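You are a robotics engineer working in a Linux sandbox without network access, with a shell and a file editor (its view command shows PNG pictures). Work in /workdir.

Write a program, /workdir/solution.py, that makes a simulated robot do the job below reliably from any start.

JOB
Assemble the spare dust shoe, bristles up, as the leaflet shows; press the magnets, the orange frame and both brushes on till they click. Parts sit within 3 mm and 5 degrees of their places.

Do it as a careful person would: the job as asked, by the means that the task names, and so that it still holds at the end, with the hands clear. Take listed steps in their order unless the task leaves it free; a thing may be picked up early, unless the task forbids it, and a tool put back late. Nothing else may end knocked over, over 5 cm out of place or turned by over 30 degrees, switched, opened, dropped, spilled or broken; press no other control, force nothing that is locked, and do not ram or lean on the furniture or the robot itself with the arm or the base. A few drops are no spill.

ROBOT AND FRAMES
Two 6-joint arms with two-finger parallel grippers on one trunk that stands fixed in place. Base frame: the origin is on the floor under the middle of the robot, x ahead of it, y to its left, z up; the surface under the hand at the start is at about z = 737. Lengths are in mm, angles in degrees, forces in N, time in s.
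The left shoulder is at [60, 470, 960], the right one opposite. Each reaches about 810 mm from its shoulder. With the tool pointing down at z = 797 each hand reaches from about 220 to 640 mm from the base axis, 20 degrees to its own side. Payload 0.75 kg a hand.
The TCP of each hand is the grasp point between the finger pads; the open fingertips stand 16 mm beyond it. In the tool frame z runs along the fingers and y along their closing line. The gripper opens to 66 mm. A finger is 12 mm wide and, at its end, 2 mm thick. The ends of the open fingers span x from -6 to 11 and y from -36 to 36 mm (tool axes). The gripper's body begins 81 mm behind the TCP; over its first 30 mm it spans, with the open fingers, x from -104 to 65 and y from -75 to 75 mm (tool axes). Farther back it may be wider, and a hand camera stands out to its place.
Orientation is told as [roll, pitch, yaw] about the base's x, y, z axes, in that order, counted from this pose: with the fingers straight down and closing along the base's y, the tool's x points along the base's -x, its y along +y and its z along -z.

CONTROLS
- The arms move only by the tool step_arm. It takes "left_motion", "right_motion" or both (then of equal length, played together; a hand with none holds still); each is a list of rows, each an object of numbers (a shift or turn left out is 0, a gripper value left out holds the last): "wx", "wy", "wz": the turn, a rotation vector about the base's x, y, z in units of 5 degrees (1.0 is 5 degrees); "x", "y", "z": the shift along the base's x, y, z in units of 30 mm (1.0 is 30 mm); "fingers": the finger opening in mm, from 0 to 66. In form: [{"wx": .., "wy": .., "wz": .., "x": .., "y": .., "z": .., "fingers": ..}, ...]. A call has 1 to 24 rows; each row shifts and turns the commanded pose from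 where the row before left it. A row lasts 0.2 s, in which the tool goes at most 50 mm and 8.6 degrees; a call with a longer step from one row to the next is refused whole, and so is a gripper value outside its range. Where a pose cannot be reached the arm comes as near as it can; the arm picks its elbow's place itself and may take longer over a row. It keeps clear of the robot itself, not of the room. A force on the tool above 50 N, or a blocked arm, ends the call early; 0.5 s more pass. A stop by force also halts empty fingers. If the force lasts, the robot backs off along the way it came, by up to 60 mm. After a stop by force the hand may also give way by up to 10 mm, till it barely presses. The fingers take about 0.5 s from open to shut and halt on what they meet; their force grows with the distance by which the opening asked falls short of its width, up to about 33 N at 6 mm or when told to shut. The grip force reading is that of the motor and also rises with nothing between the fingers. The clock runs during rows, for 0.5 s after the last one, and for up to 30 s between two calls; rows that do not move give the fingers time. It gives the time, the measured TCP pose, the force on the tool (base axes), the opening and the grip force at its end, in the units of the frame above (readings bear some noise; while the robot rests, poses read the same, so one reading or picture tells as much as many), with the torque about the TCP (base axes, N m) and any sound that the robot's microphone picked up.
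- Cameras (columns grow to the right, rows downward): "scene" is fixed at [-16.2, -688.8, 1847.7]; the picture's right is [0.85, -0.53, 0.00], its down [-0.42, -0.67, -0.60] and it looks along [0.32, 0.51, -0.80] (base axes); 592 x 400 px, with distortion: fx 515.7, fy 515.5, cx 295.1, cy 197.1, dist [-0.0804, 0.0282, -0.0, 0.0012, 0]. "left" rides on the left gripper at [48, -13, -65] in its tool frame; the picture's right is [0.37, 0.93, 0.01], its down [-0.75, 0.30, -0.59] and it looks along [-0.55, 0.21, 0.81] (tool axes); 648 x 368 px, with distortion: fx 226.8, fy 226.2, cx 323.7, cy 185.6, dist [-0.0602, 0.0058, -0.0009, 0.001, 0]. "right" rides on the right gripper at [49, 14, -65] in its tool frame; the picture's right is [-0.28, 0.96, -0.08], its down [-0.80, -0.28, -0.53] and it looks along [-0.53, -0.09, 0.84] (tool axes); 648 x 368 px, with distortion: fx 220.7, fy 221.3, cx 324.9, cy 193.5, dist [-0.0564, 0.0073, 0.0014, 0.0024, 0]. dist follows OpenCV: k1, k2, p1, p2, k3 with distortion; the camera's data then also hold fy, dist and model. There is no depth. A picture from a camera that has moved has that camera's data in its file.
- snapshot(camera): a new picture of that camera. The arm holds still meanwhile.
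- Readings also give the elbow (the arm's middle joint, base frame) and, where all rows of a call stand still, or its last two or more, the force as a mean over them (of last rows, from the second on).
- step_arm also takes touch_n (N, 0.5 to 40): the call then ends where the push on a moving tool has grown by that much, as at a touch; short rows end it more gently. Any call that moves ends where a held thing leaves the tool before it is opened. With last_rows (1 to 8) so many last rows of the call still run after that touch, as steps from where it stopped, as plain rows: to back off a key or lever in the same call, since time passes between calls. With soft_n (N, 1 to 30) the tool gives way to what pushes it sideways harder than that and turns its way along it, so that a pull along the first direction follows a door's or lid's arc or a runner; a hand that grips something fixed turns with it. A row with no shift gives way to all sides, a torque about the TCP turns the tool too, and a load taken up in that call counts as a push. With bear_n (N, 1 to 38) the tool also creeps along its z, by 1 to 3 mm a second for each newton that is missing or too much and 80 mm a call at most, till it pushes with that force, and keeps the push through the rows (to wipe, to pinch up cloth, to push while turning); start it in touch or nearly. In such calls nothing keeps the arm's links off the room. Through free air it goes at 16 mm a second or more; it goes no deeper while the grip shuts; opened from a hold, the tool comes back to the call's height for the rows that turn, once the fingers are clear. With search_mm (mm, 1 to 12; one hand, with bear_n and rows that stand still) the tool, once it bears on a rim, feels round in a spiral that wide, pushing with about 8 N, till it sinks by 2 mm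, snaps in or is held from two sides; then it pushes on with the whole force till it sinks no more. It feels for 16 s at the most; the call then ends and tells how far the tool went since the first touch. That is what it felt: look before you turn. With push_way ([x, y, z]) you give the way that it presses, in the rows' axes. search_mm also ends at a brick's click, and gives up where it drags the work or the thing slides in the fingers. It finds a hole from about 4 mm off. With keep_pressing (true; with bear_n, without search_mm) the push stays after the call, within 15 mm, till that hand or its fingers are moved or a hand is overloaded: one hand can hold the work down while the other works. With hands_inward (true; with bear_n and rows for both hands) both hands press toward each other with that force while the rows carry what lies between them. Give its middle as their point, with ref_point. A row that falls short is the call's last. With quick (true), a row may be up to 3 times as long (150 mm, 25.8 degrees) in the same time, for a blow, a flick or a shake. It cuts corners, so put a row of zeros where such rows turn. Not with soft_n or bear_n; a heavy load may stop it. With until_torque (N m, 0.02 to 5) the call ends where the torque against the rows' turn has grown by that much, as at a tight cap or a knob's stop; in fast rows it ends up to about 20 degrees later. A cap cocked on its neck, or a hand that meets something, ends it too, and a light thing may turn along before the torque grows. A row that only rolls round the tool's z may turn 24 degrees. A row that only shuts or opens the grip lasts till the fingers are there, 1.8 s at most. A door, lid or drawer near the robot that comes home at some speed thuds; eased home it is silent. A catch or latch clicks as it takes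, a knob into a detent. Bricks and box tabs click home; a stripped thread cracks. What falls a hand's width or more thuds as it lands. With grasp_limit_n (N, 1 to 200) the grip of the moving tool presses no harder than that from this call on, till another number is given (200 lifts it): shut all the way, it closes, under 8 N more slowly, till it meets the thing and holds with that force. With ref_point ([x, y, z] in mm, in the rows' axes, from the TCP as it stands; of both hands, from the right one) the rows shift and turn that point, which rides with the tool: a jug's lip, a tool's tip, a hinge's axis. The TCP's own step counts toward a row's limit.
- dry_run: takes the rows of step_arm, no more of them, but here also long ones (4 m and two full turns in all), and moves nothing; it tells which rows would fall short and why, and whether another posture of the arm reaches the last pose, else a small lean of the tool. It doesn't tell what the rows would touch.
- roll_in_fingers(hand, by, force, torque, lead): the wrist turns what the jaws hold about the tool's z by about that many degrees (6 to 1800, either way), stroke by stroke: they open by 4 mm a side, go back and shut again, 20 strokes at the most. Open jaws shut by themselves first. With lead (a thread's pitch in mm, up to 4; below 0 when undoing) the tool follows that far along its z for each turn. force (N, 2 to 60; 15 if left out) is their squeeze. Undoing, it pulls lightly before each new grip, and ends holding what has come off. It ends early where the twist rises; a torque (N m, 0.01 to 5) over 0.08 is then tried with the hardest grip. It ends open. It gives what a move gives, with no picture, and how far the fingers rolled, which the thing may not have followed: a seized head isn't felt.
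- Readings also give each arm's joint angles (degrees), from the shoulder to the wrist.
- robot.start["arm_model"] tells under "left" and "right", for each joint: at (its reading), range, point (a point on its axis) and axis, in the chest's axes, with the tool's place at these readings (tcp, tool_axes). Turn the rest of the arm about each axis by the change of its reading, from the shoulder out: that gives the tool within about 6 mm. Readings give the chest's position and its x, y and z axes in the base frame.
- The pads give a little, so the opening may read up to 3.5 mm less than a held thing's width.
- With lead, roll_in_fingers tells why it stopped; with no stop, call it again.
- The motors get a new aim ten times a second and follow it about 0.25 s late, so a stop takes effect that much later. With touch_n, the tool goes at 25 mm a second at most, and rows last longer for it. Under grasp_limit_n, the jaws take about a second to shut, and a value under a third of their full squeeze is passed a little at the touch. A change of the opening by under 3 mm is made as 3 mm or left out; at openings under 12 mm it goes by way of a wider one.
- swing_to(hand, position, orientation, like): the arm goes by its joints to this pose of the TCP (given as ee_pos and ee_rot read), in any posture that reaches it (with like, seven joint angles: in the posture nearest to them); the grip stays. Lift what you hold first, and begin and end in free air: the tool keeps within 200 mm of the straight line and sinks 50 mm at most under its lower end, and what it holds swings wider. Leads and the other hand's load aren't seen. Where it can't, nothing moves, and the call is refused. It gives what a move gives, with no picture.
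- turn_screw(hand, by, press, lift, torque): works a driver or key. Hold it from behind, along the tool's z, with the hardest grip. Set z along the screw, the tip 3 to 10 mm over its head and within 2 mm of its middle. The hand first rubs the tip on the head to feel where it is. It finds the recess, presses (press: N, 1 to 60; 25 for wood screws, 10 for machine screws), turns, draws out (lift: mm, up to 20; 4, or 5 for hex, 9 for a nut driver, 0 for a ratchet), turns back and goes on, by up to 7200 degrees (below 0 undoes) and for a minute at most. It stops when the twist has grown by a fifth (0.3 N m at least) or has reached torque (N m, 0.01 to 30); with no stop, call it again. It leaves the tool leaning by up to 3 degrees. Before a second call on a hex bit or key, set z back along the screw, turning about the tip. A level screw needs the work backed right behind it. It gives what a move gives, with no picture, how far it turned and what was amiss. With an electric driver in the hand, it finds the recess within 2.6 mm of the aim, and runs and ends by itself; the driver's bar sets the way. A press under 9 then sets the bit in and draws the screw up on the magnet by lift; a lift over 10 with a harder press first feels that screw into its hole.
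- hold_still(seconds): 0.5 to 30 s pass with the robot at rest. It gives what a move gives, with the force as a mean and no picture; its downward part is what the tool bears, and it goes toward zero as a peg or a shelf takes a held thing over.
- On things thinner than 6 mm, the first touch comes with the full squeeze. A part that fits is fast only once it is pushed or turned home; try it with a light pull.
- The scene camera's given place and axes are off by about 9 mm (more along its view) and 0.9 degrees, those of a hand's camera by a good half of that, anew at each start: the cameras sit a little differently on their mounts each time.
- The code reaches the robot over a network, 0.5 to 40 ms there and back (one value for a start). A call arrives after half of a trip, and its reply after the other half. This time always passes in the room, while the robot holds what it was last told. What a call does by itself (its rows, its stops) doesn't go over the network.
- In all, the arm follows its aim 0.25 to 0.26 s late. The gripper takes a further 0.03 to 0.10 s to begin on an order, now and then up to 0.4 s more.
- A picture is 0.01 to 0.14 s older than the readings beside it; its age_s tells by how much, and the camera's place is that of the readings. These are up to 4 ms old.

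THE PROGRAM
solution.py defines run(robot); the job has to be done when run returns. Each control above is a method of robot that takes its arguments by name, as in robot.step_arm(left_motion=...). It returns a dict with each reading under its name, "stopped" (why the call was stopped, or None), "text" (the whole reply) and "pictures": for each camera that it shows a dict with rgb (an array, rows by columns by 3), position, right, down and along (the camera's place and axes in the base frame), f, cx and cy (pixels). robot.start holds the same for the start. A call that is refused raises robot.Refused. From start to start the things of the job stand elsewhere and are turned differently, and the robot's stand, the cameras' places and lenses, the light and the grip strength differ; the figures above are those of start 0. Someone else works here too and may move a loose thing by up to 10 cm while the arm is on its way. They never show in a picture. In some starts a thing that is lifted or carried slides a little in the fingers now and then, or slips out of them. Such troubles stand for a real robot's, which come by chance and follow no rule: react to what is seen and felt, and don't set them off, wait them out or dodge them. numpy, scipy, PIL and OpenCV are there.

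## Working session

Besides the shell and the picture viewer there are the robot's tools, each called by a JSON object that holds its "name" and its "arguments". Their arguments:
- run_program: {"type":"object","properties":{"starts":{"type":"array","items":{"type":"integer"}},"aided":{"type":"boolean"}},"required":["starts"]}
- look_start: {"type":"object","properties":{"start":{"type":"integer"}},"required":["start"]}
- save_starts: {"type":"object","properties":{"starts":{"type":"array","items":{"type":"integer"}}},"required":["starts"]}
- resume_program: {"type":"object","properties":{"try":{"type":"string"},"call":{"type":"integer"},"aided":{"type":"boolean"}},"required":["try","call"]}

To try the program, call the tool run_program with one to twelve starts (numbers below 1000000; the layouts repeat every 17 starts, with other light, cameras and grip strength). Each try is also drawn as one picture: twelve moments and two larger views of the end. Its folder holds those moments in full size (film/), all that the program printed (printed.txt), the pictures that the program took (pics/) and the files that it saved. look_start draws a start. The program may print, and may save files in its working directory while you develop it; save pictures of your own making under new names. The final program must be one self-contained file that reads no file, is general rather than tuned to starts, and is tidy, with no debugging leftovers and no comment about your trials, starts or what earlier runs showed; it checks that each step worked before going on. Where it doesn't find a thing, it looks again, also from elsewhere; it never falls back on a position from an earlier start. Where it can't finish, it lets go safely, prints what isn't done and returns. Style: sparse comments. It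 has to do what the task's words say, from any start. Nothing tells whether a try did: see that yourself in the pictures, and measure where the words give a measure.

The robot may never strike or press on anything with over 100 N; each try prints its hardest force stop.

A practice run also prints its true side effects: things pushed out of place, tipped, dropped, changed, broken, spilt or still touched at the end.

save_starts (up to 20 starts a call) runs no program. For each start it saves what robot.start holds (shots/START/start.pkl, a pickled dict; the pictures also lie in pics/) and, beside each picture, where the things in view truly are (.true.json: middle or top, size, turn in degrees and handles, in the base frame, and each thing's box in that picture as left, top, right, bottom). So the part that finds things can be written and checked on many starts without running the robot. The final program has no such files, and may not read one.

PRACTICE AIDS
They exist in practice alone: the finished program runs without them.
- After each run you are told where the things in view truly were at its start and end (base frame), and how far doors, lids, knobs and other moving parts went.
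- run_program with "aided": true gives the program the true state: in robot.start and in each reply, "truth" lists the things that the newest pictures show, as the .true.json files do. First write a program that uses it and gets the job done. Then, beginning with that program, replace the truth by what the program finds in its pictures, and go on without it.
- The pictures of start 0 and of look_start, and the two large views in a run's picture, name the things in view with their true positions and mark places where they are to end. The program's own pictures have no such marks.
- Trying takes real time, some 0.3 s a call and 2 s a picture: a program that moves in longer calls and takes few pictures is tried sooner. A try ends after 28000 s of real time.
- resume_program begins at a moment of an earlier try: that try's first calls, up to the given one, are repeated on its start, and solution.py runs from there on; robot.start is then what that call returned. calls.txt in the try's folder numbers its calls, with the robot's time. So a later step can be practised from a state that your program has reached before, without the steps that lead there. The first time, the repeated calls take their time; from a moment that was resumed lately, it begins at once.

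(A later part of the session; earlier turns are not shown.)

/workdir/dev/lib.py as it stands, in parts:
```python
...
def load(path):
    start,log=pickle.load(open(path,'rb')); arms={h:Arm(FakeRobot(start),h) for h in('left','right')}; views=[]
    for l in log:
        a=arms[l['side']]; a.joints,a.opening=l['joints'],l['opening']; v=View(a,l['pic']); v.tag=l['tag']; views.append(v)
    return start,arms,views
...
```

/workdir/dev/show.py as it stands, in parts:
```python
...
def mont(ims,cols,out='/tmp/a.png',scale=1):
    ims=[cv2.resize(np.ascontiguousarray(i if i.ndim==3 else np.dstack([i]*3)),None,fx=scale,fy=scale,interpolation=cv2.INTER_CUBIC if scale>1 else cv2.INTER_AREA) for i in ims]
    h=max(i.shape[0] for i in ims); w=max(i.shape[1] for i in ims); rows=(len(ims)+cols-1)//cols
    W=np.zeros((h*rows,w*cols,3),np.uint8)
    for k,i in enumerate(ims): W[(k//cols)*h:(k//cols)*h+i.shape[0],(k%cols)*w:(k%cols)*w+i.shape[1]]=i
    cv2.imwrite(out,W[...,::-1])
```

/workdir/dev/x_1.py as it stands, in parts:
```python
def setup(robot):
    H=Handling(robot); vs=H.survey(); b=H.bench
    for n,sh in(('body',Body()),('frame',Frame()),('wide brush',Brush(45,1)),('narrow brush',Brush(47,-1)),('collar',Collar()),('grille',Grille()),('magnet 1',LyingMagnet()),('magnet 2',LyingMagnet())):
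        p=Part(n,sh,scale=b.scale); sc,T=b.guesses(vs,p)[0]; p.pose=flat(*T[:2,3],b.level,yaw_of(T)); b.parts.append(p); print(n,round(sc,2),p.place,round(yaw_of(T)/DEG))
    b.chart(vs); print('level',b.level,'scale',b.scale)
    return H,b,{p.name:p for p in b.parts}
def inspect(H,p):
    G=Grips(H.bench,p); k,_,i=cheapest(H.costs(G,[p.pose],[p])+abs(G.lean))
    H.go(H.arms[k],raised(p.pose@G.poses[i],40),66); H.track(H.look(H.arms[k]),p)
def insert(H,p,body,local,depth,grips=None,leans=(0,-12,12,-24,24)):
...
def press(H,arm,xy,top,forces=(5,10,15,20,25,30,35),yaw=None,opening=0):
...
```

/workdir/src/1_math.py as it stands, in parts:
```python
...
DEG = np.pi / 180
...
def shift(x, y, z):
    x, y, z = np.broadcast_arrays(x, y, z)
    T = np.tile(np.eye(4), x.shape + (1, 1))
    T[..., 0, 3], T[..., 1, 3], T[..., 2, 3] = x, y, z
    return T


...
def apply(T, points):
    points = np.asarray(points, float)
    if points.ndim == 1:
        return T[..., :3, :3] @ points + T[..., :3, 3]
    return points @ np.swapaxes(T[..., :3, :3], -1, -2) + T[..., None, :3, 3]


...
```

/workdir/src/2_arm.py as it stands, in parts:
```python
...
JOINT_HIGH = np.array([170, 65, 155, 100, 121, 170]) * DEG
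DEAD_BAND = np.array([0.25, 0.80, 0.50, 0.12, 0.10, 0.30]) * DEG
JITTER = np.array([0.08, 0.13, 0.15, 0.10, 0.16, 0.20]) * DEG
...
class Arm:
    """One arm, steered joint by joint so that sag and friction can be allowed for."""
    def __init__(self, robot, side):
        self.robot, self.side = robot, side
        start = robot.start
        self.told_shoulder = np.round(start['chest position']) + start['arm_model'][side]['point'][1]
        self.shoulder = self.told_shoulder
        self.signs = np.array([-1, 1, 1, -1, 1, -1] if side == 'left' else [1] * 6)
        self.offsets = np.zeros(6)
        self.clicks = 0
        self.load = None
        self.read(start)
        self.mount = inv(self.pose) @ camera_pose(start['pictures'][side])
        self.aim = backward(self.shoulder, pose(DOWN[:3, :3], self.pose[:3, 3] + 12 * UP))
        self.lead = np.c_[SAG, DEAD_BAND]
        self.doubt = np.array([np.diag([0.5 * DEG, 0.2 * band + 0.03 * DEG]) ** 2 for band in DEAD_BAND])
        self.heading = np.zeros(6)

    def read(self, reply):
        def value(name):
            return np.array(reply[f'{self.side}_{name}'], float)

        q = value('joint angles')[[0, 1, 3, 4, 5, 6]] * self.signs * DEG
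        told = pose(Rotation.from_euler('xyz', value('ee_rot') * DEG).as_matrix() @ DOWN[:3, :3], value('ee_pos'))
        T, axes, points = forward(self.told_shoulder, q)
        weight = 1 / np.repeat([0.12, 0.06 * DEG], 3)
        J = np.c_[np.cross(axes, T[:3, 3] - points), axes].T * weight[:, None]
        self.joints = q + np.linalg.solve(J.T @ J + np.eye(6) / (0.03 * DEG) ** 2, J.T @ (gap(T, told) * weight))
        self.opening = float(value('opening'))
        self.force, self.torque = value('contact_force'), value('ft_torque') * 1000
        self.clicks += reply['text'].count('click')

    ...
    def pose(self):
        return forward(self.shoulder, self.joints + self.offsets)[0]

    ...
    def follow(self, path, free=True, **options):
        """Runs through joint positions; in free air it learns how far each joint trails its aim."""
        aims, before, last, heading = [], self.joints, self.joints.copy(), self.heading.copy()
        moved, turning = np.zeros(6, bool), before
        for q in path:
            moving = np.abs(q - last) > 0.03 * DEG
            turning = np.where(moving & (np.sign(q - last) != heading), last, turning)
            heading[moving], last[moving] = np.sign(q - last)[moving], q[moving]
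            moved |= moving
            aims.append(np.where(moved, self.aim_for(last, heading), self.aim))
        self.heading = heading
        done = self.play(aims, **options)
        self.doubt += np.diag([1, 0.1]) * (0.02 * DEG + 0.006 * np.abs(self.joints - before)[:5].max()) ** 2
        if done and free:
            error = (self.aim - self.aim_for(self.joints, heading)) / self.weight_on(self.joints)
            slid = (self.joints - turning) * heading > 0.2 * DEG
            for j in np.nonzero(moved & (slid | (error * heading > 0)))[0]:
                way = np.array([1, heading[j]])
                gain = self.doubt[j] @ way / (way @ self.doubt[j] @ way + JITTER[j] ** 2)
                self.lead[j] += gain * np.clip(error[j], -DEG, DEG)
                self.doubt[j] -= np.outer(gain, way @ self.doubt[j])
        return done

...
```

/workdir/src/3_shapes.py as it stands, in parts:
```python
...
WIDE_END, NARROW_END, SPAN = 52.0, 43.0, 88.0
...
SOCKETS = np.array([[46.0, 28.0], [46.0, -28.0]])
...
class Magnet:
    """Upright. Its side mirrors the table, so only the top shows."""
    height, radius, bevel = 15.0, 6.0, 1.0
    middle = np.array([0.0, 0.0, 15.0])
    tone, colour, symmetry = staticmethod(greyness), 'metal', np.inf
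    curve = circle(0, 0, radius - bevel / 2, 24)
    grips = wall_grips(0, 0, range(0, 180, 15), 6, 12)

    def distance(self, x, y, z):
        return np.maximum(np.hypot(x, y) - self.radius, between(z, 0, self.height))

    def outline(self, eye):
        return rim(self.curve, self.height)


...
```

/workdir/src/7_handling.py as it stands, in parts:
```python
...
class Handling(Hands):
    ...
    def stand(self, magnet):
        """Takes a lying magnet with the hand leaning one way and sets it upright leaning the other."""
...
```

```bash
cd /workdir && cat dev/build.sh dev/dbg.py dev/x_1.py dev/x_1r.py dev/lib.py dev/see.py; ls runs
```

```text
#!/bin/bash
# build.sh [extra files appended after the library]
cd /workdir; cat src/[0-9]_*.py "$@" > solution.py; python3 -c "import ast;ast.parse(open('solution.py').read())"
# ---- development only: logging
import pickle as _pk, builtins as _b
np.set_printoptions(precision=2, suppress=True, linewidth=200)
_LOG = []
_U = np.array([1, 1, 1, DEG, DEG, DEG])
_look = Hands.look
def _look2(self, arm):
    v = _look(self, arm)
    v.index = len(_LOG)
    _LOG.append(dict(tag='', side=arm.side, joints=v.joints, opening=v.opening,
                     pic=dict(rgb=v.rgb.astype(np.uint8), f=v.focal[0], fy=v.focal[1], cx=v.centre[0], cy=v.centre[1], dist=v.lens),
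                     cal=(arm.offsets, arm.mount, getattr(arm, 'table_tone', 0), arm.shoulder), level=self.bench.level, scale=self.bench.scale,
                     parts=[(p.name, type(p.shape).__name__, p.pose) for p in self.bench.parts],
                     load=arm.load and (arm.load.name, type(arm.load.shape).__name__, arm.load.pose)))
    return v
Hands.look = _look2
_read = Arm.read
def _read2(self, reply):
    _read(self, reply)
    for line in reply['text'].split('\n'):
        if not line.startswith(('time', 'left_', 'right_', 'chest', 'left joints', 'right joints')) and reply is not self.robot.start and line.strip():
            print('   TEXT t=%.0f' % reply['time'], line[:160])
Arm.read = _read2
_track = Hands.track
def _track2(self, view, part, *a, **k):
    before = part.pose
    m = _track(self, view, part, *a, **k)
    print('   track #%d' % view.index, part.name, 'LOST' if not m else '%s share %.2f n %d' % ((gap(before, part.pose, part.middle) / _U)[[0, 1, 5]], m.share, m.count))
    return m
Hands.track = _track2
def _save(robot):
    _pk.dump(({k: v for k, v in robot.start.items()}, _LOG), open('log.pkl', 'wb'))


_MOVES = []
_play = Arm.play
def _play2(self, aims, *a, **k):
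    r = _play(self, aims, *a, **k)
    _MOVES.append(dict(side=self.side, aims=np.array(aims), aim=self.aim.copy(), q=self.joints.copy(), tau=self.jacobian(ORIGIN).T @ np.r_[self.force, self.torque] / 1000,
                       lead=self.lead.copy(), heading=self.heading.copy(), view=len(_LOG), k=k, ok=r))
    return r
Arm.play = _play2
_save0 = _save
def _save(robot):
    _save0(robot); _pk.dump(_MOVES, open('moves.pkl', 'wb'))


_settle = Arm.settle
def _settle2(self, goal, point=TIP, *a, **k):
    n = len(_MOVES); _settle(self, goal, point, *a, **k); print('   settle x%d' % (len(_MOVES) - n), gap(goal, self.pose, point) / _U)
Arm.settle = _settle2
_pick = Handling.pick
def _pick2(self, arm, part, grips, index):
    print('PICK', part.name, arm.side, 'at', part.place[:2], 'grip', apply(grips.poses[index], TIP), 'lean %.0f' % (grips.lean[index] / DEG), 'move', len(_MOVES))
    r = _pick(self, arm, part, grips, index); print('   width %.1f closed %.1f lifted %.1f' % (grips.width[index], arm.load_width, arm.opening)); return r
Handling.pick = _pick2
_put = Handling.put
def _put2(self, arm, part, place):
    print('PUT', part.name, place[:2, 3], '%.0f' % (yaw_of(place) / DEG)); return _put(self, arm, part, place)
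Handling.put = _put2


def setup(robot):
    H=Handling(robot); vs=H.survey(); b=H.bench
    for n,sh in(('body',Body()),('frame',Frame()),('wide brush',Brush(45,1)),('narrow brush',Brush(47,-1)),('collar',Collar()),('grille',Grille()),('magnet 1',LyingMagnet()),('magnet 2',LyingMagnet())):
        p=Part(n,sh,scale=b.scale); sc,T=b.guesses(vs,p)[0]; p.pose=flat(*T[:2,3],b.level,yaw_of(T)); b.parts.append(p); print(n,round(sc,2),p.place,round(yaw_of(T)/DEG))
    b.chart(vs); print('level',b.level,'scale',b.scale)
    return H,b,{p.name:p for p in b.parts}
def inspect(H,p):
    G=Grips(H.bench,p); k,_,i=cheapest(H.costs(G,[p.pose],[p])+abs(G.lean))
    H.go(H.arms[k],raised(p.pose@G.poses[i],40),66); H.track(H.look(H.arms[k]),p)
def insert(H,p,body,local,depth,grips=None,leans=(0,-12,12,-24,24)):
    b=H.bench; G=Grips(b,p,grips,leans); n=1 if p.shape.symmetry==1 else 12; L=local@turn('z',np.arange(n)*2*np.pi/n)
    c=H.costs(G,body.pose@L,[p,body,*b.fitted])+3*abs(G.lean)+G.strain
    k,i=H.fetch(p,G,c.min(1)); arm=H.arms[k]; local=L[c[k,:,i].argmin()]; pt=arm.load.place if n==1 else arm.load.pose[:3,3]
    goal=lambda h: raised(body.pose@local@inv(arm.load.pose),h)
    def see(off):
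        v=H.look(arm); H.track(v,body,off); held=arm.load.at(v.tool@arm.load.pose)
        m=Match([v],held,spread(1,1,3,3) if n==1 else spread(1,.05,.01,.01),point=apply(inv(arm.load.pose),TIP),radii=(10,7,4,2.5,1.5) if n==1 else (3,2,1.5))
        print('   held',gap(held.pose,m.pose,held.middle)/_U,'%.2f %d'%(m.share,m.count))
        if n==1 and m.share>.7: arm.load.pose=inv(v.tool)@m.pose
    print('INSERT',p.name)
    H.go(arm,goal(50)); see(6); arm.line(goal(12)); see(2); arm.settle(goal(3),pt,.4); see(2)
    for t,o in enumerate([(0,0),(0,0),(1,0),(-.5,.9),(-.5,-.9),(-1,0),(.5,.9),(.5,-.9)]):
        S=shift(*o,0); arm.line(*[S@goal(5)][:t],S@goal(-3.5),point=pt,pace=3,free=False); e=gap(goal(0),arm.pose,pt)/_U; print('   peck',o,e,arm.force)
        if e[2]<-2: break
    H.look(arm)
    arm.line(raised(arm.pose,-depth-e[2]),pace=3,free=False); print('   down',gap(goal(0),arm.pose,pt)/_U,arm.force)
    for f in (6,12): arm.bear(f); print('   bear',f,gap(goal(0),arm.pose,pt)/_U,arm.force)
    H.look(arm); arm.bear(0)
    p.pose=arm.pose@arm.load.pose; arm.load=None; arm.fingers(arm.load_width+10); arm.line(raised(arm.pose,HOVER)); arm.fingers(66); H.track(H.look(arm),body); b.fitted.append(p)
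    return arm
def press(H,arm,xy,top,forces=(5,10,15,20,25,30,35),yaw=None,opening=0):
    b=H.bench; d=xy-arm.shoulder[:2]; az=np.arctan2(d[1],d[0])
    for lean in range(0,40,5):
        T=flat(*xy,b.level+top,az)@turn('y',-lean*DEG)@turn('z',0 if yaw is None else wrap(yaw-az,np.pi))@DOWN@shift(*-TIP)
        if in_range(arm.solve(raised(T,70)),3*DEG): break
    print('PRESS lean',lean); H.go(arm,raised(T,60),opening); arm.line(raised(T,12)); arm.settle(raised(T,4),within=.6)
    for h in np.arange(0,-14,-3.):
        arm.line(raised(T,h),free=False)
        if gap(T,arm.pose,TIP)[2]>h+1.7: break
    n=arm.clicks
    for f in forces:
        arm.bear(f,rest=2); print('   f',f,gap(T,arm.pose,TIP)/_U,'z',round(apply(arm.pose,TIP)[2]-b.level,1),arm.force)
        if arm.clicks>n: break
    arm.bear(0); arm.line(raised(T,60)); arm.fingers(66); H.track(H.look(arm),b.parts[0])
def run(robot):
    try:
        H,b,P=setup(robot); s=b.scale; body=P['body']
        for k,n in enumerate(('magnet 1','magnet 2')):
            inspect(H,P[n]); H.stand(P[n])
            arm=insert(H,P[n],body,shift(*SOCKETS[k]*s,16*s),5)
            press(H,arm,apply(body.pose,np.r_[SOCKETS[k]*s,0])[:2],P[n].pose[2,3]-b.level+15*s)
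    finally: _save(robot)
import glob,sys,pickle,json
for _f in sorted(glob.glob('/workdir/src/[0-9]_*.py')): exec(compile(open(_f).read(),_f,'exec'))
from show import mont
np.set_printoptions(precision=2,suppress=True,linewidth=200)
class FakeRobot:
    def __init__(s,start): s.start=start
def overlay(view,parts,others=(),sc=2,crop=None,gamma=.75):
    im=cv2.resize((255*(view.rgb/255)**gamma).astype(np.uint8),None,fx=sc,fy=sc,interpolation=cv2.INTER_CUBIC)
    for p in parts:
        e=view.edges_of(p,[o for o in others if o.name!=p.name])
        if not len(e[0]): continue
        px,n=view.across(p.pose,e); off=view.seek(px,n,p.shape.tone,1.5)
        for u,o in zip((px+.5)*sc-.5,off): cv2.circle(im,tuple(np.round(u*16).astype(int)),15,(0,255,0) if abs(o)<.8 else (255,0,255),-1,cv2.LINE_AA,4)
    if crop:
        u=((view.project(parts[0].place)+.5)*sc).clip(0,[648*sc,368*sc]).astype(int); im=np.pad(im,((crop,crop),(crop,crop),(0,0)))[u[1]:u[1]+2*crop,u[0]:u[0]+2*crop]
    return im
def load(path):
    start,log=pickle.load(open(path,'rb')); arms={h:Arm(FakeRobot(start),h) for h in('left','right')}; views=[]
    for l in log:
        a=arms[l['side']]; a.joints,a.opening=l['joints'],l['opening']; v=View(a,l['pic']); v.tag=l['tag']; views.append(v)
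    return start,arms,views
S12=[0,2,3,5,6,7,10,12,13,14,15,16]
TRUTH=pickle.load(open('/workdir/dev/all_truth.pkl','rb'))
def shape_of(name,cls): return Brush(45,1) if name=='wide brush' else Brush(47,-1) if name=='narrow brush' else globals()[cls]()
def replay(run):
    path=glob.glob(f'/workdir/runs/{run}*/log.pkl')[0]; start,log=pickle.load(open(path,'rb')); views=[]
    for i,l in enumerate(log):
        a=Arm(FakeRobot(start),l['side']); c=[m for m in log[i:] if m['side']==l['side'] and np.any(m['cal'][0])]; c=c[0] if c else l
        a.offsets,a.mount,a.table_tone,a.shoulder=c['cal']; a.joints,a.opening=l['joints'],l['opening']
        if l['load']: a.load=Part(l['load'][0],shape_of(*l['load'][:2]),l['load'][2],l['scale'])
        v=View(a,l['pic']); v.index=i; v.level,v.scale=c['level'],c['scale']
        v.parts={n:Part(n,shape_of(n,cl),T,c['scale']) for n,cl,T in (l['parts'] or c['parts']) if T is not None}
        if a.load: v.parts[a.load.name]=a.load.at(v.tool@a.load.pose)
        views.append(v)
    return views
# see.py run cols scale crop  idx[:part] ...
from lib import *
vs=replay(sys.argv[1]); cols,sc,crop=int(sys.argv[2]),float(sys.argv[3]),int(sys.argv[4]); ims=[]
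for a in sys.argv[5:]:
    i,*n=a.split(':'); v=vs[int(i)]; ps=[p for k in n for m,p in v.parts.items() if m.startswith(k.lstrip('-').replace('_',' '))]
    if n and n[0][0]=='-':
        class N: 
            middle=ps[0].shape.middle
            def outline(s,e): return (np.zeros((0,3)),)*3
        ps=[Part('x',N(),ps[0].pose,ps[0].scale)]
    im=np.ascontiguousarray(overlay(v,ps,list(v.parts.values()),sc,crop if ps else None)[::-1,::-1]); cv2.putText(im,i,(4,16),0,.55,(255,255,0),2); ims.append(im)
mont(ims,cols)
002_start4
003_start4
004_start1
005_start1
006_start0
006_start10
006_start12
006_start13
006_start14
006_start15
006_start16
006_start2
006_start3
006_start5
006_start6
006_start7
007_start12
008_start12
009_start12
010_start12
011_start12
012_start12
```

View /workdir/start0/pics/000_scene.png

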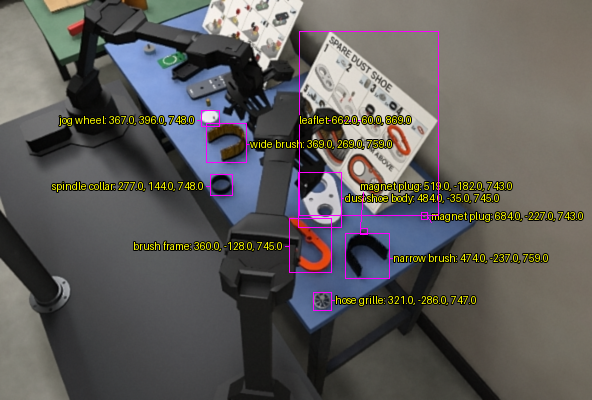

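```bash
cd /workdir && ls pics | head; python3 -c "
import pickle,numpy as np
T=pickle.load(open('dev/all_truth.pkl','rb'))
print(type(T)); 
print(T[0] if not isinstance(T,dict) else T[0])
"; cat runs/011_start12/printed.txt | head -120
```

```text
<class 'dict'>
[{'name': 'dust shoe body', 'centre': [484.0, -35.0, 745.0], 'size': [181.0, 103.0, 16.0], 'yaw': -109.0, 'tilt': 0, 'foot_top_z': [737.0, 753.0]}, {'name': 'spindle collar', 'centre': [277.0, 144.0, 748.0], 'size': [56.0, 56.0, 22.0], 'yaw': 3.0, 'tilt': 0, 'foot_top_z': [737.0, 759.0]}, {'name': 'hose grille', 'centre': [321.0, -286.0, 747.0], 'size': [43.0, 43.0, 21.0], 'yaw': 130.0, 'tilt': 0, 'foot_top_z': [737.0, 758.0]}, {'name': 'magnet plug', 'centre': [519.0, -182.0, 743.0], 'size': [12.0, 12.0, 15.0], 'yaw': 120.0, 'tilt': 90, 'foot_top_z': [737.0, 749.0]}, {'name': 'magnet plug', 'centre': [684.0, -227.0, 743.0], 'size': [12.0, 12.0, 15.0], 'yaw': 26.0, 'tilt': 90, 'foot_top_z': [737.0, 749.0]}, {'name': 'brush frame', 'centre': [360.0, -128.0, 745.0], 'size': [181.0, 103.0, 17.0], 'yaw': -77.0, 'tilt': 0, 'foot_top_z': [737.0, 754.0]}, {'name': 'wide brush', 'centre': [369.0, 269.0, 759.0], 'size': [96.0, 103.0, 44.0], 'yaw': -179.0, 'tilt': 0, 'foot_top_z': [737.0, 781.0]}, {'name': 'narrow brush', 'centre': [474.0, -237.0, 759.0], 'size': [83.0, 93.0, 44.0], 'yaw': 93.0, 'tilt': 0, 'foot_top_z': [737.0, 781.0]}, {'name': 'leaflet', 'centre': [662.0, 60.0, 869.0], 'size': [420.0, 193.0, 265.0], 'yaw': -88.0, 'tilt': 0, 'foot_top_z': [737.0, 1002.0]}, {'name': 'jog wheel', 'centre': [367.0, 396.0, 748.0], 'size': [55.0, 55.0, 23.0], 'yaw': -65.0, 'tilt': 0, 'foot_top_z': [737.0, 760.0]}, {'name': 'selector knob', 'centre': [470.0, 380.0, 749.0], 'size': [21.0, 23.0, 24.0], 'yaw': -90.0, 'tilt': 0,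 'foot_top_z': [737.0, 761.0]}, {'name': 'crank handle', 'centre': [392.0, 455.0, 748.0], 'size': [14.0, 14.0, 22.0], 'yaw': -85.0, 'tilt': 0, 'foot_top_z': [737.0, 759.0]}, {'name': 'selector knob', 'centre': [475.0, 444.0, 749.0], 'size': [21.0, 23.0, 24.0], 'yaw': -114.0, 'tilt': 0, 'foot_top_z': [737.0, 761.0]}, {'name': 'front shell', 'centre': [448.0, 523.0, 744.0], 'size': [63.0, 181.0, 14.0], 'yaw': -94.0, 'tilt': 0, 'foot_top_z': [737.0, 750.0]}, {'name': 'controller case', 'centre': [437.0, 648.0, 747.0], 'size': [63.0, 198.0, 21.0], 'yaw': -73.0, 'tilt': 0, 'foot_top_z': [737.0, 758.0]}, {'name': 'circuit board', 'centre': [420.0, 726.0, 756.0], 'size': [53.0, 164.0, 38.0], 'yaw': -88.0, 'tilt': 0, 'foot_top_z': [737.0, 775.0]}, {'name': 'leaflet', 'centre': [658.0, 635.0, 869.0], 'size': [420.0, 193.0, 265.0], 'yaw': -88.0, 'tilt': 0, 'foot_top_z': [737.0, 1002.0]}]
body 0.57 [429.05  55.82 762.56] -85
frame 0.76 [304.54  91.9  750.74] -90
wide brush 0.55 [370.46 287.61 750.74] 40
narrow brush 0.39 [ 401.56 -126.2   750.74] -60
collar 0.37 [438.82 379.08 757.63] 5
grille 0.65 [294.79 -47.61 752.71] 0
magnet 1 0.69 [479.18 199.48 752.71] 132
magnet 2 0.52 [ 335.49 -163.68  752.71] 30
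level 746.7995477550144 scale 0.9847502735674153
   track #14 magnet 1 [-0.47 -0.01  0.52] share 0.79 n 19
PICK magnet 1 left at [478.71 199.47] grip [-0.62  0.    2.5 ] lean 12 move 19
   track #15 magnet 1 [-0.23 -0.06  1.74] share 0.83 n 20
   track #16 magnet 1 [ 0.23  0.6  -3.06] share 0.75 n 18
   settle x1 [-0.15 -0.73  0.1  -0.17 -0.05  0.41]
   track #17 magnet 1 LOST
   width 11.8 closed 10.3 lifted 10.3
PUT magnet 1 [495. 435.] 111
PICK magnet 1 left at [495. 435.] grip [-0.61  0.    4.56] lean 39 move 29
   track #18 magnet 1 LOST
   track #19 magnet 1 LOST
   settle x4 [ 0.54  0.23  0.02 -0.31 -0.17  0.18]
   track #20 magnet 1 LOST
   width 11.8 closed 10.3 lifted 10.3
PUT magnet 1 [378. 423.] -8
PICK magnet 1 left at [378. 423.] grip [0.   0.   5.91] lean 0 move 42
   track #21 magnet 1 [ 2.37 -1.78  0.  ] share 0.96 n 23
   track #22 magnet 1 [-0.01 -0.03  0.  ] share 0.75 n 18
   settle x2 [ 0.06  0.32 -0.72  0.06 -0.31  0.31]
   track #23 magnet 1 LOST
   width 11.8 closed 10.3 lifted 10.3
INSERT magnet 1
   track #24 body [ 0.66 -0.35 -0.2 ] share 0.96 n 114
   held [0. 0. 0. 0. 0. 0.] 0.00 0
   track #25 body [-0.01 -0.03 -0.01] share 0.91 n 88
   held [0. 0. 0. 0. 0. 0.] 0.00 0
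   settle x5 [ 1.14  0.04 -0.94  0.01 -0.04  0.04]
   track #26 body [ 0.13  0.34 -0.06] share 0.92 n 81
   held [0. 0. 0. 0. 0. 0.] 0.00 0
   peck (0, 0) [ 1.33 -1.28 -0.4  -0.13 -0.29 -0.01] [ 2.2 -3.   5.4]
   peck (0, 0) [ 0.48 -0.94 -0.28 -0.11 -0.17 -0.19] [-2.1  2.2  5.5]
   peck (1, 0) [ 0.65 -0.68 -1.67 -0.29 -0.45  0.07] [ 1.9 -2.9  2.1]
   peck (-0.5, 0.9) [-0.6   0.4  -2.51 -0.16 -0.33 -0.24] [ 0.3 -0.8  2.8]
   down [-0.96  0.94 -4.27 -0.03 -0.2  -0.23] [-7.4  6.8  5. ]
   bear 6 [-0.73  0.89 -4.23 -0.12 -0.3  -0.23] [-4.8  5.5 10.8]
   bear 12 [-0.49  0.95 -4.3  -0.09 -0.39 -0.26] [ 2.9 -3.2 14.6]
   track #29 body [-0.34  0.15  0.42] share 0.98 n 149
PRESS lean 0
   settle x5 [-1.17  2.05 -1.34  0.47  0.3  -0.35]
   TEXT t=242 heard: snap
   f 5 [ 0.77 -0.81 -1.25 -0.08 -0.07  0.19] z 25.0 [-10.   10.9   6.1]
   f 10 [ 0.77 -0.64 -1.18  0.04  0.03  0.2 ] z 25.1 [-7.9  9.5 12.5]
   f 15 [ 0.86 -0.55 -1.18  0.04  0.03  0.21] z 25.1 [-1.5  2.4 18.1]
   f 20 [ 0.95 -0.47 -1.18  0.04  0.03  0.21] z 25.1 [-6.8  7.6 22. ]
   f 25 [ 0.98 -0.41 -1.27  0.02  0.01  0.22] z 25.0 [ 1.3 -1.5 27.6]
   f 30 [ 1.06 -0.4  -1.18  0.01 -0.    0.22] z 25.1 [-2.5  2.8 31.7]
   f 35 [ 1.13 -0.28 -1.19  0.08 -0.06  0.19] z 25.1 [-12.   13.8  35. ]
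   track #30 body [-0.76  1.32  0.31] share 0.98 n 124
   track #31 magnet 2 [-2.08 -0.75 -5.45] share 0.79 n 19
PICK magnet 2 right at [ 333.41 -164.43] grip [0.   0.   1.48] lean 0 move 87
   track #32 magnet 2 [ 0.59  0.38 -1.71] share 0.96 n 23
   track #33 magnet 2 [-0.7  -0.5  -0.75] share 0.75 n 18
   settle x1 [ 0.1  -0.53  0.12  0.21 -0.   -0.23]
   track #34 magnet 2 LOST
   width 11.8 closed 10.3 lifted 10.3
PUT magnet 2 [381. -54.] 155
PICK magnet 2 left at [381. -54.] grip [0.82 0.   4.22] lean 34 move 97
   track #35 magnet 2 [-1.69 -0.91  6.6 ] share 0.71 n 17
   track #36 magnet 2 [-1.17  0.55 -0.81] share 0.58 n 14
   settle x2 [-0.09  0.32  0.92  0.03 -0.04  0.23]
   track #37 magnet 2 LOST
   width 11.8 closed 10.6 lifted 10.6
PUT magnet 2 [375. 405.] 179
PICK magnet 2 left at [375. 405.] grip [0.   0.   5.91] lean 0 move 109
   track #38 magnet 2 [ 2.72 -2.68  0.  ] share 1.00 n 24
   track #39 magnet 2 [-0.29  0.31 -0.  ] share 0.58 n 14
   settle x2 [-0.11 -0.46 -0.09  0.1   0.2  -0.4 ]
   track #40 magnet 2 LOST
   width 11.8 closed 10.3 lifted 10.3
INSERT magnet 2
   track #41 body [ 0.17 -0.17 -0.14] share 0.98 n 113
   held [0. 0. 0. 0. 0. 0.] 0.00 0
   track #42 body [0.21 0.11 0.03] share 0.99 n 86
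   held [-0.04  0.75 -0.   -0.   -0.    0.  ] 0.57 4
   settle x5 [ 0.43  0.55  0.   -0.06 -0.01 -0.24]
   track #43 body [-0.15  0.04 -0.17] share 1.00 n 81
   held [-0.72  0.85 -0.   -0.   -0.    0.  ] 0.00 0
   peck (0, 0) [ 1.15 -0.13 -1.74 -0.14 -0.17 -0.03] [0.  0.2 3.4]
   peck (0, 0) [ 1.31 -0.84 -0.72 -0.14 -0.05  0.03] [ 0.1 -0.6  4.8]
   peck (1, 0) [ 0.71  0.18 -3.92  0.05 -0.03  0.05] [-2.   4.9  2.6]
   down [ 0.61  0.73 -5.48  0.17  0.07  0.07] [-7.3 10.2  2.9]
   bear 6 [ 0.64  1.08 -5.77  0.27  0.04  0.04] [-5.2  6.4  8.8]
   bear 12 [ 0.67  1.1  -5.77  0.22  0.1   0.09] [-2.9  2.7 15.5]
   TEXT t=369 heard: snap
   track #46 body [-0.29  0.12 -0.34] share 0.95 n 130
PRESS lean 0
   settle x3 [-0.4  -0.31  0.38  0.03  0.03  0.13]
   f 5 [0.11 0.53 0.09 0.11 0.07 0.32] z 24.8 [-1.7  2.7  7.5]
   f 10 [ 0.34  0.51 -0.05  0.17  0.02  0.26] z 24.7 [-3.3  4.4 12.5]
   f 15 [0.32 0.65 0.08 0.26 0.07 0.25] z 24.8 [-4.   4.6 17.5]
   f 20 [0.35 0.73 0.07 0.26 0.08 0.29] z 24.8 [-0.3  1.3 21.7]
   f 25 [0.45 0.8  0.15 0.26 0.07 0.29] z 24.9 [-4.7  6.8 25. ]
   f 30 [0.46 0.77 0.07 0.3  0.01 0.32] z 24.8 [ 2.7 -2.  31.1]
   f 35 [ 0.53  0.89  0.06  0.36 -0.04  0.28] z 24.8 [-3.1  4.5 36.3]
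   track #47 body [ 0.04 -0.24  0.29] share 0.95 n 183
```

```bash
cd /workdir && ls runs/002_start4 runs/002_start4/pics | head -40; ls /tmp/*.png; python3 -c "
import pickle,numpy as np
T=pickle.load(open('dev/all_truth.pkl','rb'))
ab={'dust shoe body':'B','brush frame':'F','spindle collar':'C','hose grille':'G','magnet plug':'m','wide brush':'W','narrow brush':'N'}
for k in sorted(T):
    s=''
    for t in T[k]:
        if t['name'] in ab: s+=' %s(%d,%d%s)'%(ab[t['name']],t['centre'][0],t['centre'][1],',%d'%t['yaw'] if ab[t['name']] in 'BFWN' else '')
    L=[t for t in T[k] if t['name']=='leaflet']
    print(k,s,' L',[(int(l['centre'][0]),int(l['centre'][1]),int(l['yaw'])) for l in L])
"
```

```text
runs/002_start4:
pics

runs/002_start4/pics:
000_left.json
000_left.png
000_right.json
000_right.png
000_scene.json
000_scene.png
/tmp/a.png
/tmp/b.png
/tmp/sc0.png
/tmp/sc1.png
0  B(484,-35,-109) C(277,144) G(321,-286) m(519,-182) m(684,-227) F(360,-128,-77) W(369,269,-179) N(474,-237,93)  L [(662, 60, -88), (658, 635, -88)]
1  B(450,79,-91) C(362,233) G(422,-123) m(394,-57) m(442,-77) F(324,57,-100) W(328,-127,-169) N(495,342,9)  L [(656, -1, -101)]
2  B(573,-4,-82) C(469,125) G(399,-274) m(346,15) m(424,-208) F(424,-8,-103) W(595,208,98) N(551,-201,20)  L [(770, -25, -89)]
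3  B(556,84,-80) C(479,392) G(446,-109) m(622,-97) m(352,-5) F(405,101,-86) W(540,260,-110) N(537,-84,-84)  L [(760, 161, -91)]
4  B(461,158,-78) C(274,334) G(321,-35) m(377,-17) m(377,-80) F(317,127,-94) W(421,383,88) N(458,-68,162)  L [(658, 130, -83), (583, 767, -83)]
5  B(576,57,-88) C(570,340) G(434,-20) m(354,-135) m(491,-193) F(426,120,100) W(541,-93,135) N(416,319,113)  L [(753, 56, -93)]
6  B(545,104,-92) C(573,-66) G(484,333) m(467,-34) m(350,-36) F(423,138,-89) W(589,299,-82) N(449,-115,157)  L [(773, 47, -97)]
7  B(496,67,-124) C(351,-149) G(334,257) m(291,-102) m(264,-7) F(347,28,96) W(489,-164,34) N(456,268,44)  L [(699, 63, -93)]
8  B(479,-9,-87) C(316,250) G(363,-242) m(389,-189) m(447,-139) F(357,78,90) W(394,307,89) N(462,-226,118)  L [(687, -30, -83)]
9  B(475,80,74) C(322,297) G(340,-166) m(440,-190) m(391,-172) F(341,132,76) W(459,297,-73) N(399,-105,-88)  L [(710, 29, -91)]
10  B(359,104,-107) C(236,240) G(259,-147) m(390,-95) m(341,-227) F(241,-8,106) W(422,-155,-81) N(351,263,103)  L [(584, 57, -84), (507, 695, -83)]
11  B(551,54,-96) C(373,322) G(377,-188) m(423,-51) m(442,-115) F(398,71,-101) W(529,317,59) N(568,-120,85)  L [(762, 158, -90)]
12  B(425,59,-85) C(433,383) G(290,-46) m(331,-162) m(473,202) F(300,94,-90) W(362,289,40) N(396,-121,-60)  L [(644, 98, -94)]
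13  B(539,24,-94) C(364,215) G(522,-249) m(584,-116) m(441,-88) F(362,73,-3) W(507,206,-90) N(471,-168,7)  L [(724, -25, -91)]
14  B(464,112,-116) C(291,287) G(388,-52) m(533,-12) m(272,-72) F(330,100,-88) W(404,401,69) N(493,-157,-142)  L [(669, 128, -88)]
15  B(486,78,-92) C(516,234) G(359,-185) m(277,92) m(577,70) F(354,101,-107) W(512,362,-88) N(493,-161,-16)  L [(703, 54, -91)]
16  B(513,18,-100) C(391,303) G(400,-208) m(460,-216) F(364,-77,-107) W(498,-143,-114) N(441,180,57) m(600,-150)  L [(681, 99, -88)]
```

```bash
cd /workdir/dev && cat show.py && python3 -c "
from lib import *
import json
ims=[]
for k in (2,5,13,16):
    im=cv2.imread(f'/workdir/shots/{k}/pics/000_scene.png')[...,::-1]
    t=json.load(open(glob.glob(f'/workdir/shots/{k}/pics/000_scene*.true.json')[0]))
    t=t if isinstance(t,list) else t.get('things',t)
    L=[x for x in t if x['name']=='leaflet'][0]
    print(L)
    l,tp,r,b=[int(v) for v in L['box']]
    ims.append(cv2.resize(im[max(tp,0):b,l:r],(560,700),interpolation=cv2.INTER_CUBIC))
mont(ims[:2],2)
"
```

```text
import numpy as np, cv2
def mont(ims,cols,out='/tmp/a.png',scale=1):
    ims=[cv2.resize(np.ascontiguousarray(i if i.ndim==3 else np.dstack([i]*3)),None,fx=scale,fy=scale,interpolation=cv2.INTER_CUBIC if scale>1 else cv2.INTER_AREA) for i in ims]
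    h=max(i.shape[0] for i in ims); w=max(i.shape[1] for i in ims); rows=(len(ims)+cols-1)//cols
    W=np.zeros((h*rows,w*cols,3),np.uint8)
    for k,i in enumerate(ims): W[(k//cols)*h:(k//cols)*h+i.shape[0],(k%cols)*w:(k%cols)*w+i.shape[1]]=i
    cv2.imwrite(out,W[...,::-1])Traceback (most recent call last):
  File "<string>", line 9, in <module>
    L=[x for x in t if x['name']=='leaflet'][0]
      ~~~~~~~~~~~~~~~~~~~~~~~~~~~~~~~~~~~~~~^^^
IndexError: list index out of range
```

View /tmp/a.png

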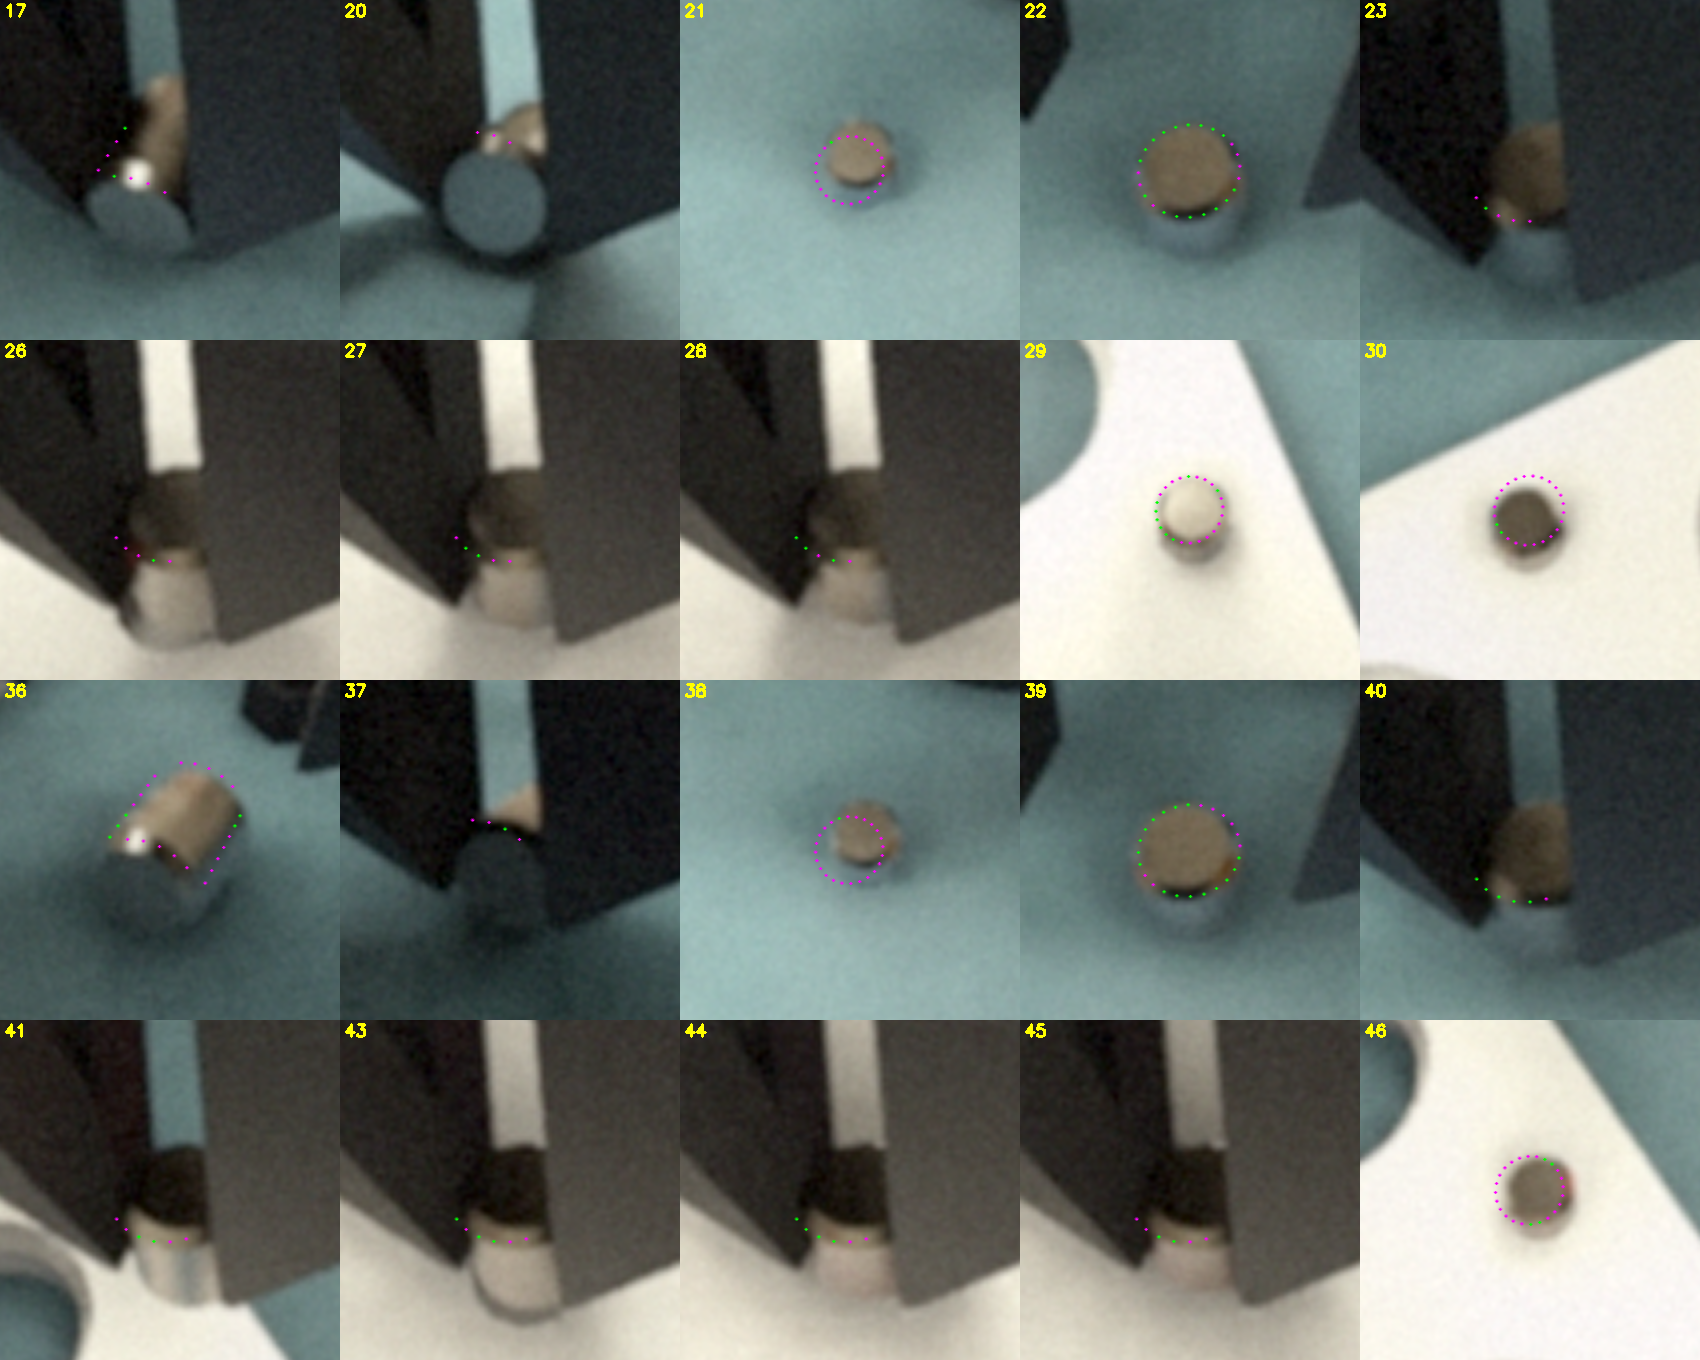

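```bash
cd /workdir && head -12 runs/011_start12/calls.txt | cut -c1-200; tail -3 runs/011_start12/calls.txt | cut -c1-200; ls runs/011_start12; ls runs/003_start4/pics | head -30; ls runs/004_start1/pics | wc -l
```

```text
1 2.7 s step_arm
2 7.0 s step_arm
3 11.0 s step_arm
4 12.0 s hold_still
5 12.0 s snapshot
6 14.1 s step_arm
7 15.1 s hold_still
8 15.1 s snapshot
9 17.2 s step_arm
10 18.2 s hold_still
11 18.3 s snapshot
12 24.6 s step_arm
248 399.9 s step_arm
249 400.9 s hold_still
250 400.9 s snapshot
calls.txt
film
film.png
log.pkl
moves.pkl
pics
printed.txt
solution.py
000_left.json
000_left.png
000_right.json
000_right.png
000_scene.json
000_scene.png
003_left.json
003_left.png
005_left.json
005_left.png
008_left.json
008_left.png
010_left.json
010_left.png
012_left.json
012_left.png
014_left.json
014_left.png
018_left.json
018_left.png
022_left.json
022_left.png
027_left.json
027_left.png
032_left.json
032_left.png
038_right.json
038_right.png
039_scene.json
039_scene.png
202
```

```bash
cd /workdir/dev && python3 -c "
from lib import *
ims=[]
for k in (2,5,13,16,8,11):
    im=cv2.imread(f'/workdir/shots/{k}/pics/000_scene.png')[...,::-1]
    ims.append(im)
mont(ims,3,scale=.6)
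"
```

```text
(no output)
```

View /tmp/a.png

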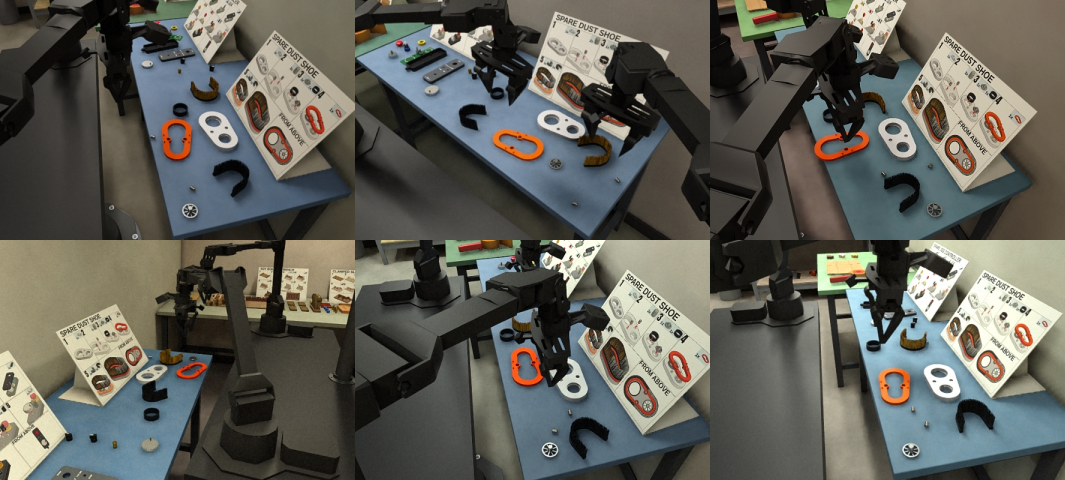

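```bash
cd /workdir && python3 - <<'E'
import re
p='src/2_arm.py'; s=open(p).read()
s=s.replace("""        self.clicks += reply['text'].count('click')""","""        self.clicks += sum(line.count('snap') + line.count('click')
                           for line in reply['text'].splitlines() if line.startswith('heard'))""")
s=s.replace("DEAD_BAND = np.array([0.25, 0.80, 0.50, 0.12, 0.10, 0.30]) * DEG","DEAD_BAND = np.array([0.27, 0.80, 0.52, 0.12, 0.14, 0.30]) * DEG")
s=s.replace("np.diag([0.5 * DEG, 0.2 * band + 0.03 * DEG])","np.diag([0.5 * DEG, 0.15 * band + 0.02 * DEG])")
s=s.replace("self.doubt += np.diag([1, 0.1]) *","self.doubt += np.diag([1, 0.01]) *")
open(p,'w').write(s)
E
cat >> dev/dbg.py <<'E'
import zlib as _z, base64 as _b64
class _Counted:
    def __init__(s, r, n=0): s._r, s.n, s.start, s.Refused = r, n, r.start, r.Refused
    def __getattr__(s, k):
        f = getattr(s._r, k)
        def g(**kw):
            s.n += 1; return f(**kw)
        return g
def _plain(o):
    if isinstance(o, _Counted): return ('ROBOT',)
    return None
class _P(_pk.Pickler):
    def persistent_id(s, o):
        if isinstance(o, _Counted): return 'ROBOT'
        if isinstance(o, View): return 'VIEW'
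        if isinstance(o, type) and globals().get(o.__name__) is o and o.__module__ == Arm.__module__: return 'C' + o.__name__
def _checkpoint(H, name):
    import io
    f = io.BytesIO(); _P(f).dump((H.robot.n, H)); open('cp_%d_%s.z' % (H.robot.n, name.replace(' ', '')), 'wb').write(_b64.b64encode(_z.compress(f.getvalue())))
    print('CHECKPOINT', name, H.robot.n)
def _restore(robot, data):
    import io
    robot = _Counted(robot)
    class U(_pk.Unpickler):
        def persistent_load(s, k): return robot if k == 'ROBOT' else None if k == 'VIEW' else globals()[k[1:]]
    robot.n, H = U(io.BytesIO(_z.decompress(_b64.b64decode(data)))).load()
    return H
_OUT = []
def print(*a, **k):
    _OUT.append(' '.join(str(x) for x in a))
_save1 = _save
def _save(robot):
    _save1(robot); open('out.txt', 'w').write('\n'.join(_OUT) + '\n')


E
cat > dev/state.sh <<'E'
#!/bin/bash
# state.sh checkpoint-file -> /tmp/state.py
(echo -n "_STATE = '"; cat "$1"; echo "'") > /tmp/state.py
E
chmod +x dev/state.sh
sed -i 's/grips = wall_grips(0, 0, range(0, 180, 15), 6, 12)/grips = wall_grips(0, 0, range(0, 180, 15), 7.5, 12)/' src/3_shapes.py
cat > dev/x_1r.py <<'E'
def run(robot):
    robot=_Counted(robot)
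    try:
        H,b,P=setup(robot); s=b.scale; body=P['body']; _checkpoint(H,'survey')
        for k,n in enumerate(('magnet 1','magnet 2')):
            inspect(H,P[n]); H.stand(P[n])
            arm=insert(H,P[n],body,shift(*SOCKETS[k]*s,16*s),6)
            press(H,arm,apply(body.pose,np.r_[SOCKETS[k]*s,0])[:2],P[n].pose[2,3]-b.level+15*s)
        _checkpoint(H,'magnets')
        inspect(H,P['collar']); insert(H,P['collar'],body,shift(0,0,16*s),10)
        inspect(H,P['grille']); insert(H,P['grille'],body,shift(SPAN*s,0,16*s),6)
        _checkpoint(H,'grille')
        inspect(H,P['frame']); insert(H,P['frame'],body,shift(0,0,25*s),9,P['frame'].shape.grips[:2])
        _checkpoint(H,'frame')
    finally: _save(robot)
E
dev/build.sh dev/dbg.py dev/x_1.py dev/x_1r.py
```

```text
(no output)
```

{"name": "run_program", "arguments": {"starts": [12], "aided": true}}

```text
start 12: the program ran to its end; ended at 609 s after 403 calls; force stops 0; side effects: none; picture: runs/013_start12/film.png
truly, at the start (base frame, mm): dust shoe body middle [425.0, 59.0, 754.0], turned -85.0 degrees; spindle collar middle [433.0, 383.0, 757.0], turned 68.0 degrees; hose grille middle [290.0, -46.0, 756.0], turned 4.0 degrees; magnet plug middle [331.0, -162.0, 752.0], turned 116.0 degrees; magnet plug middle [473.0, 202.0, 752.0], turned -138.0 degrees; brush frame middle [300.0, 94.0, 754.0], turned -90.0 degrees; wide brush middle [362.0, 289.0, 768.0], turned 40.0 degrees; narrow brush middle [396.0, -121.0, 768.0], turned -60.0 degrees; jog wheel middle [341.0, 484.0, 757.0], turned -72.0 degrees; selector knob middle [500.0, 479.0, 757.0], turned -111.0 degrees; crank handle middle [506.0, 546.0, 756.0], turned -39.0 degrees; selector knob middle [547.0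, 515.0, 757.0], turned -48.0 degrees; leaflet middle [644.0, 98.0, 878.0], turned -94.0 degrees; front shell middle [419.0, 634.0, 752.0], turned -99.0 degrees; controller case middle [416.0, 728.0, 756.0], turned -96.0 degrees
truly, at the end (base frame, mm): dust shoe body middle [425.0, 59.0, 754.0], turned -85.0 degrees; spindle collar middle [421.0, 98.0, 761.0], turned 49.0 degrees; hose grille middle [429.0, 12.0, 766.0], turned 101.0 degrees; magnet plug middle [398.0, 50.0, 763.0], turned -90.0 degrees; magnet plug middle [453.0, 55.0, 763.0], turned 12.0 degrees; brush frame middle [427.0, 53.0, 779.0], turned -84.0 degrees; wide brush middle [387.0, 347.0, 768.0], turned 124.0 degrees; narrow brush middle [396.0, -121.0, 768.0], turned -60.0 degrees; leaflet middle [644.0, 98.0, 878.0], turned -94.0 degrees
```

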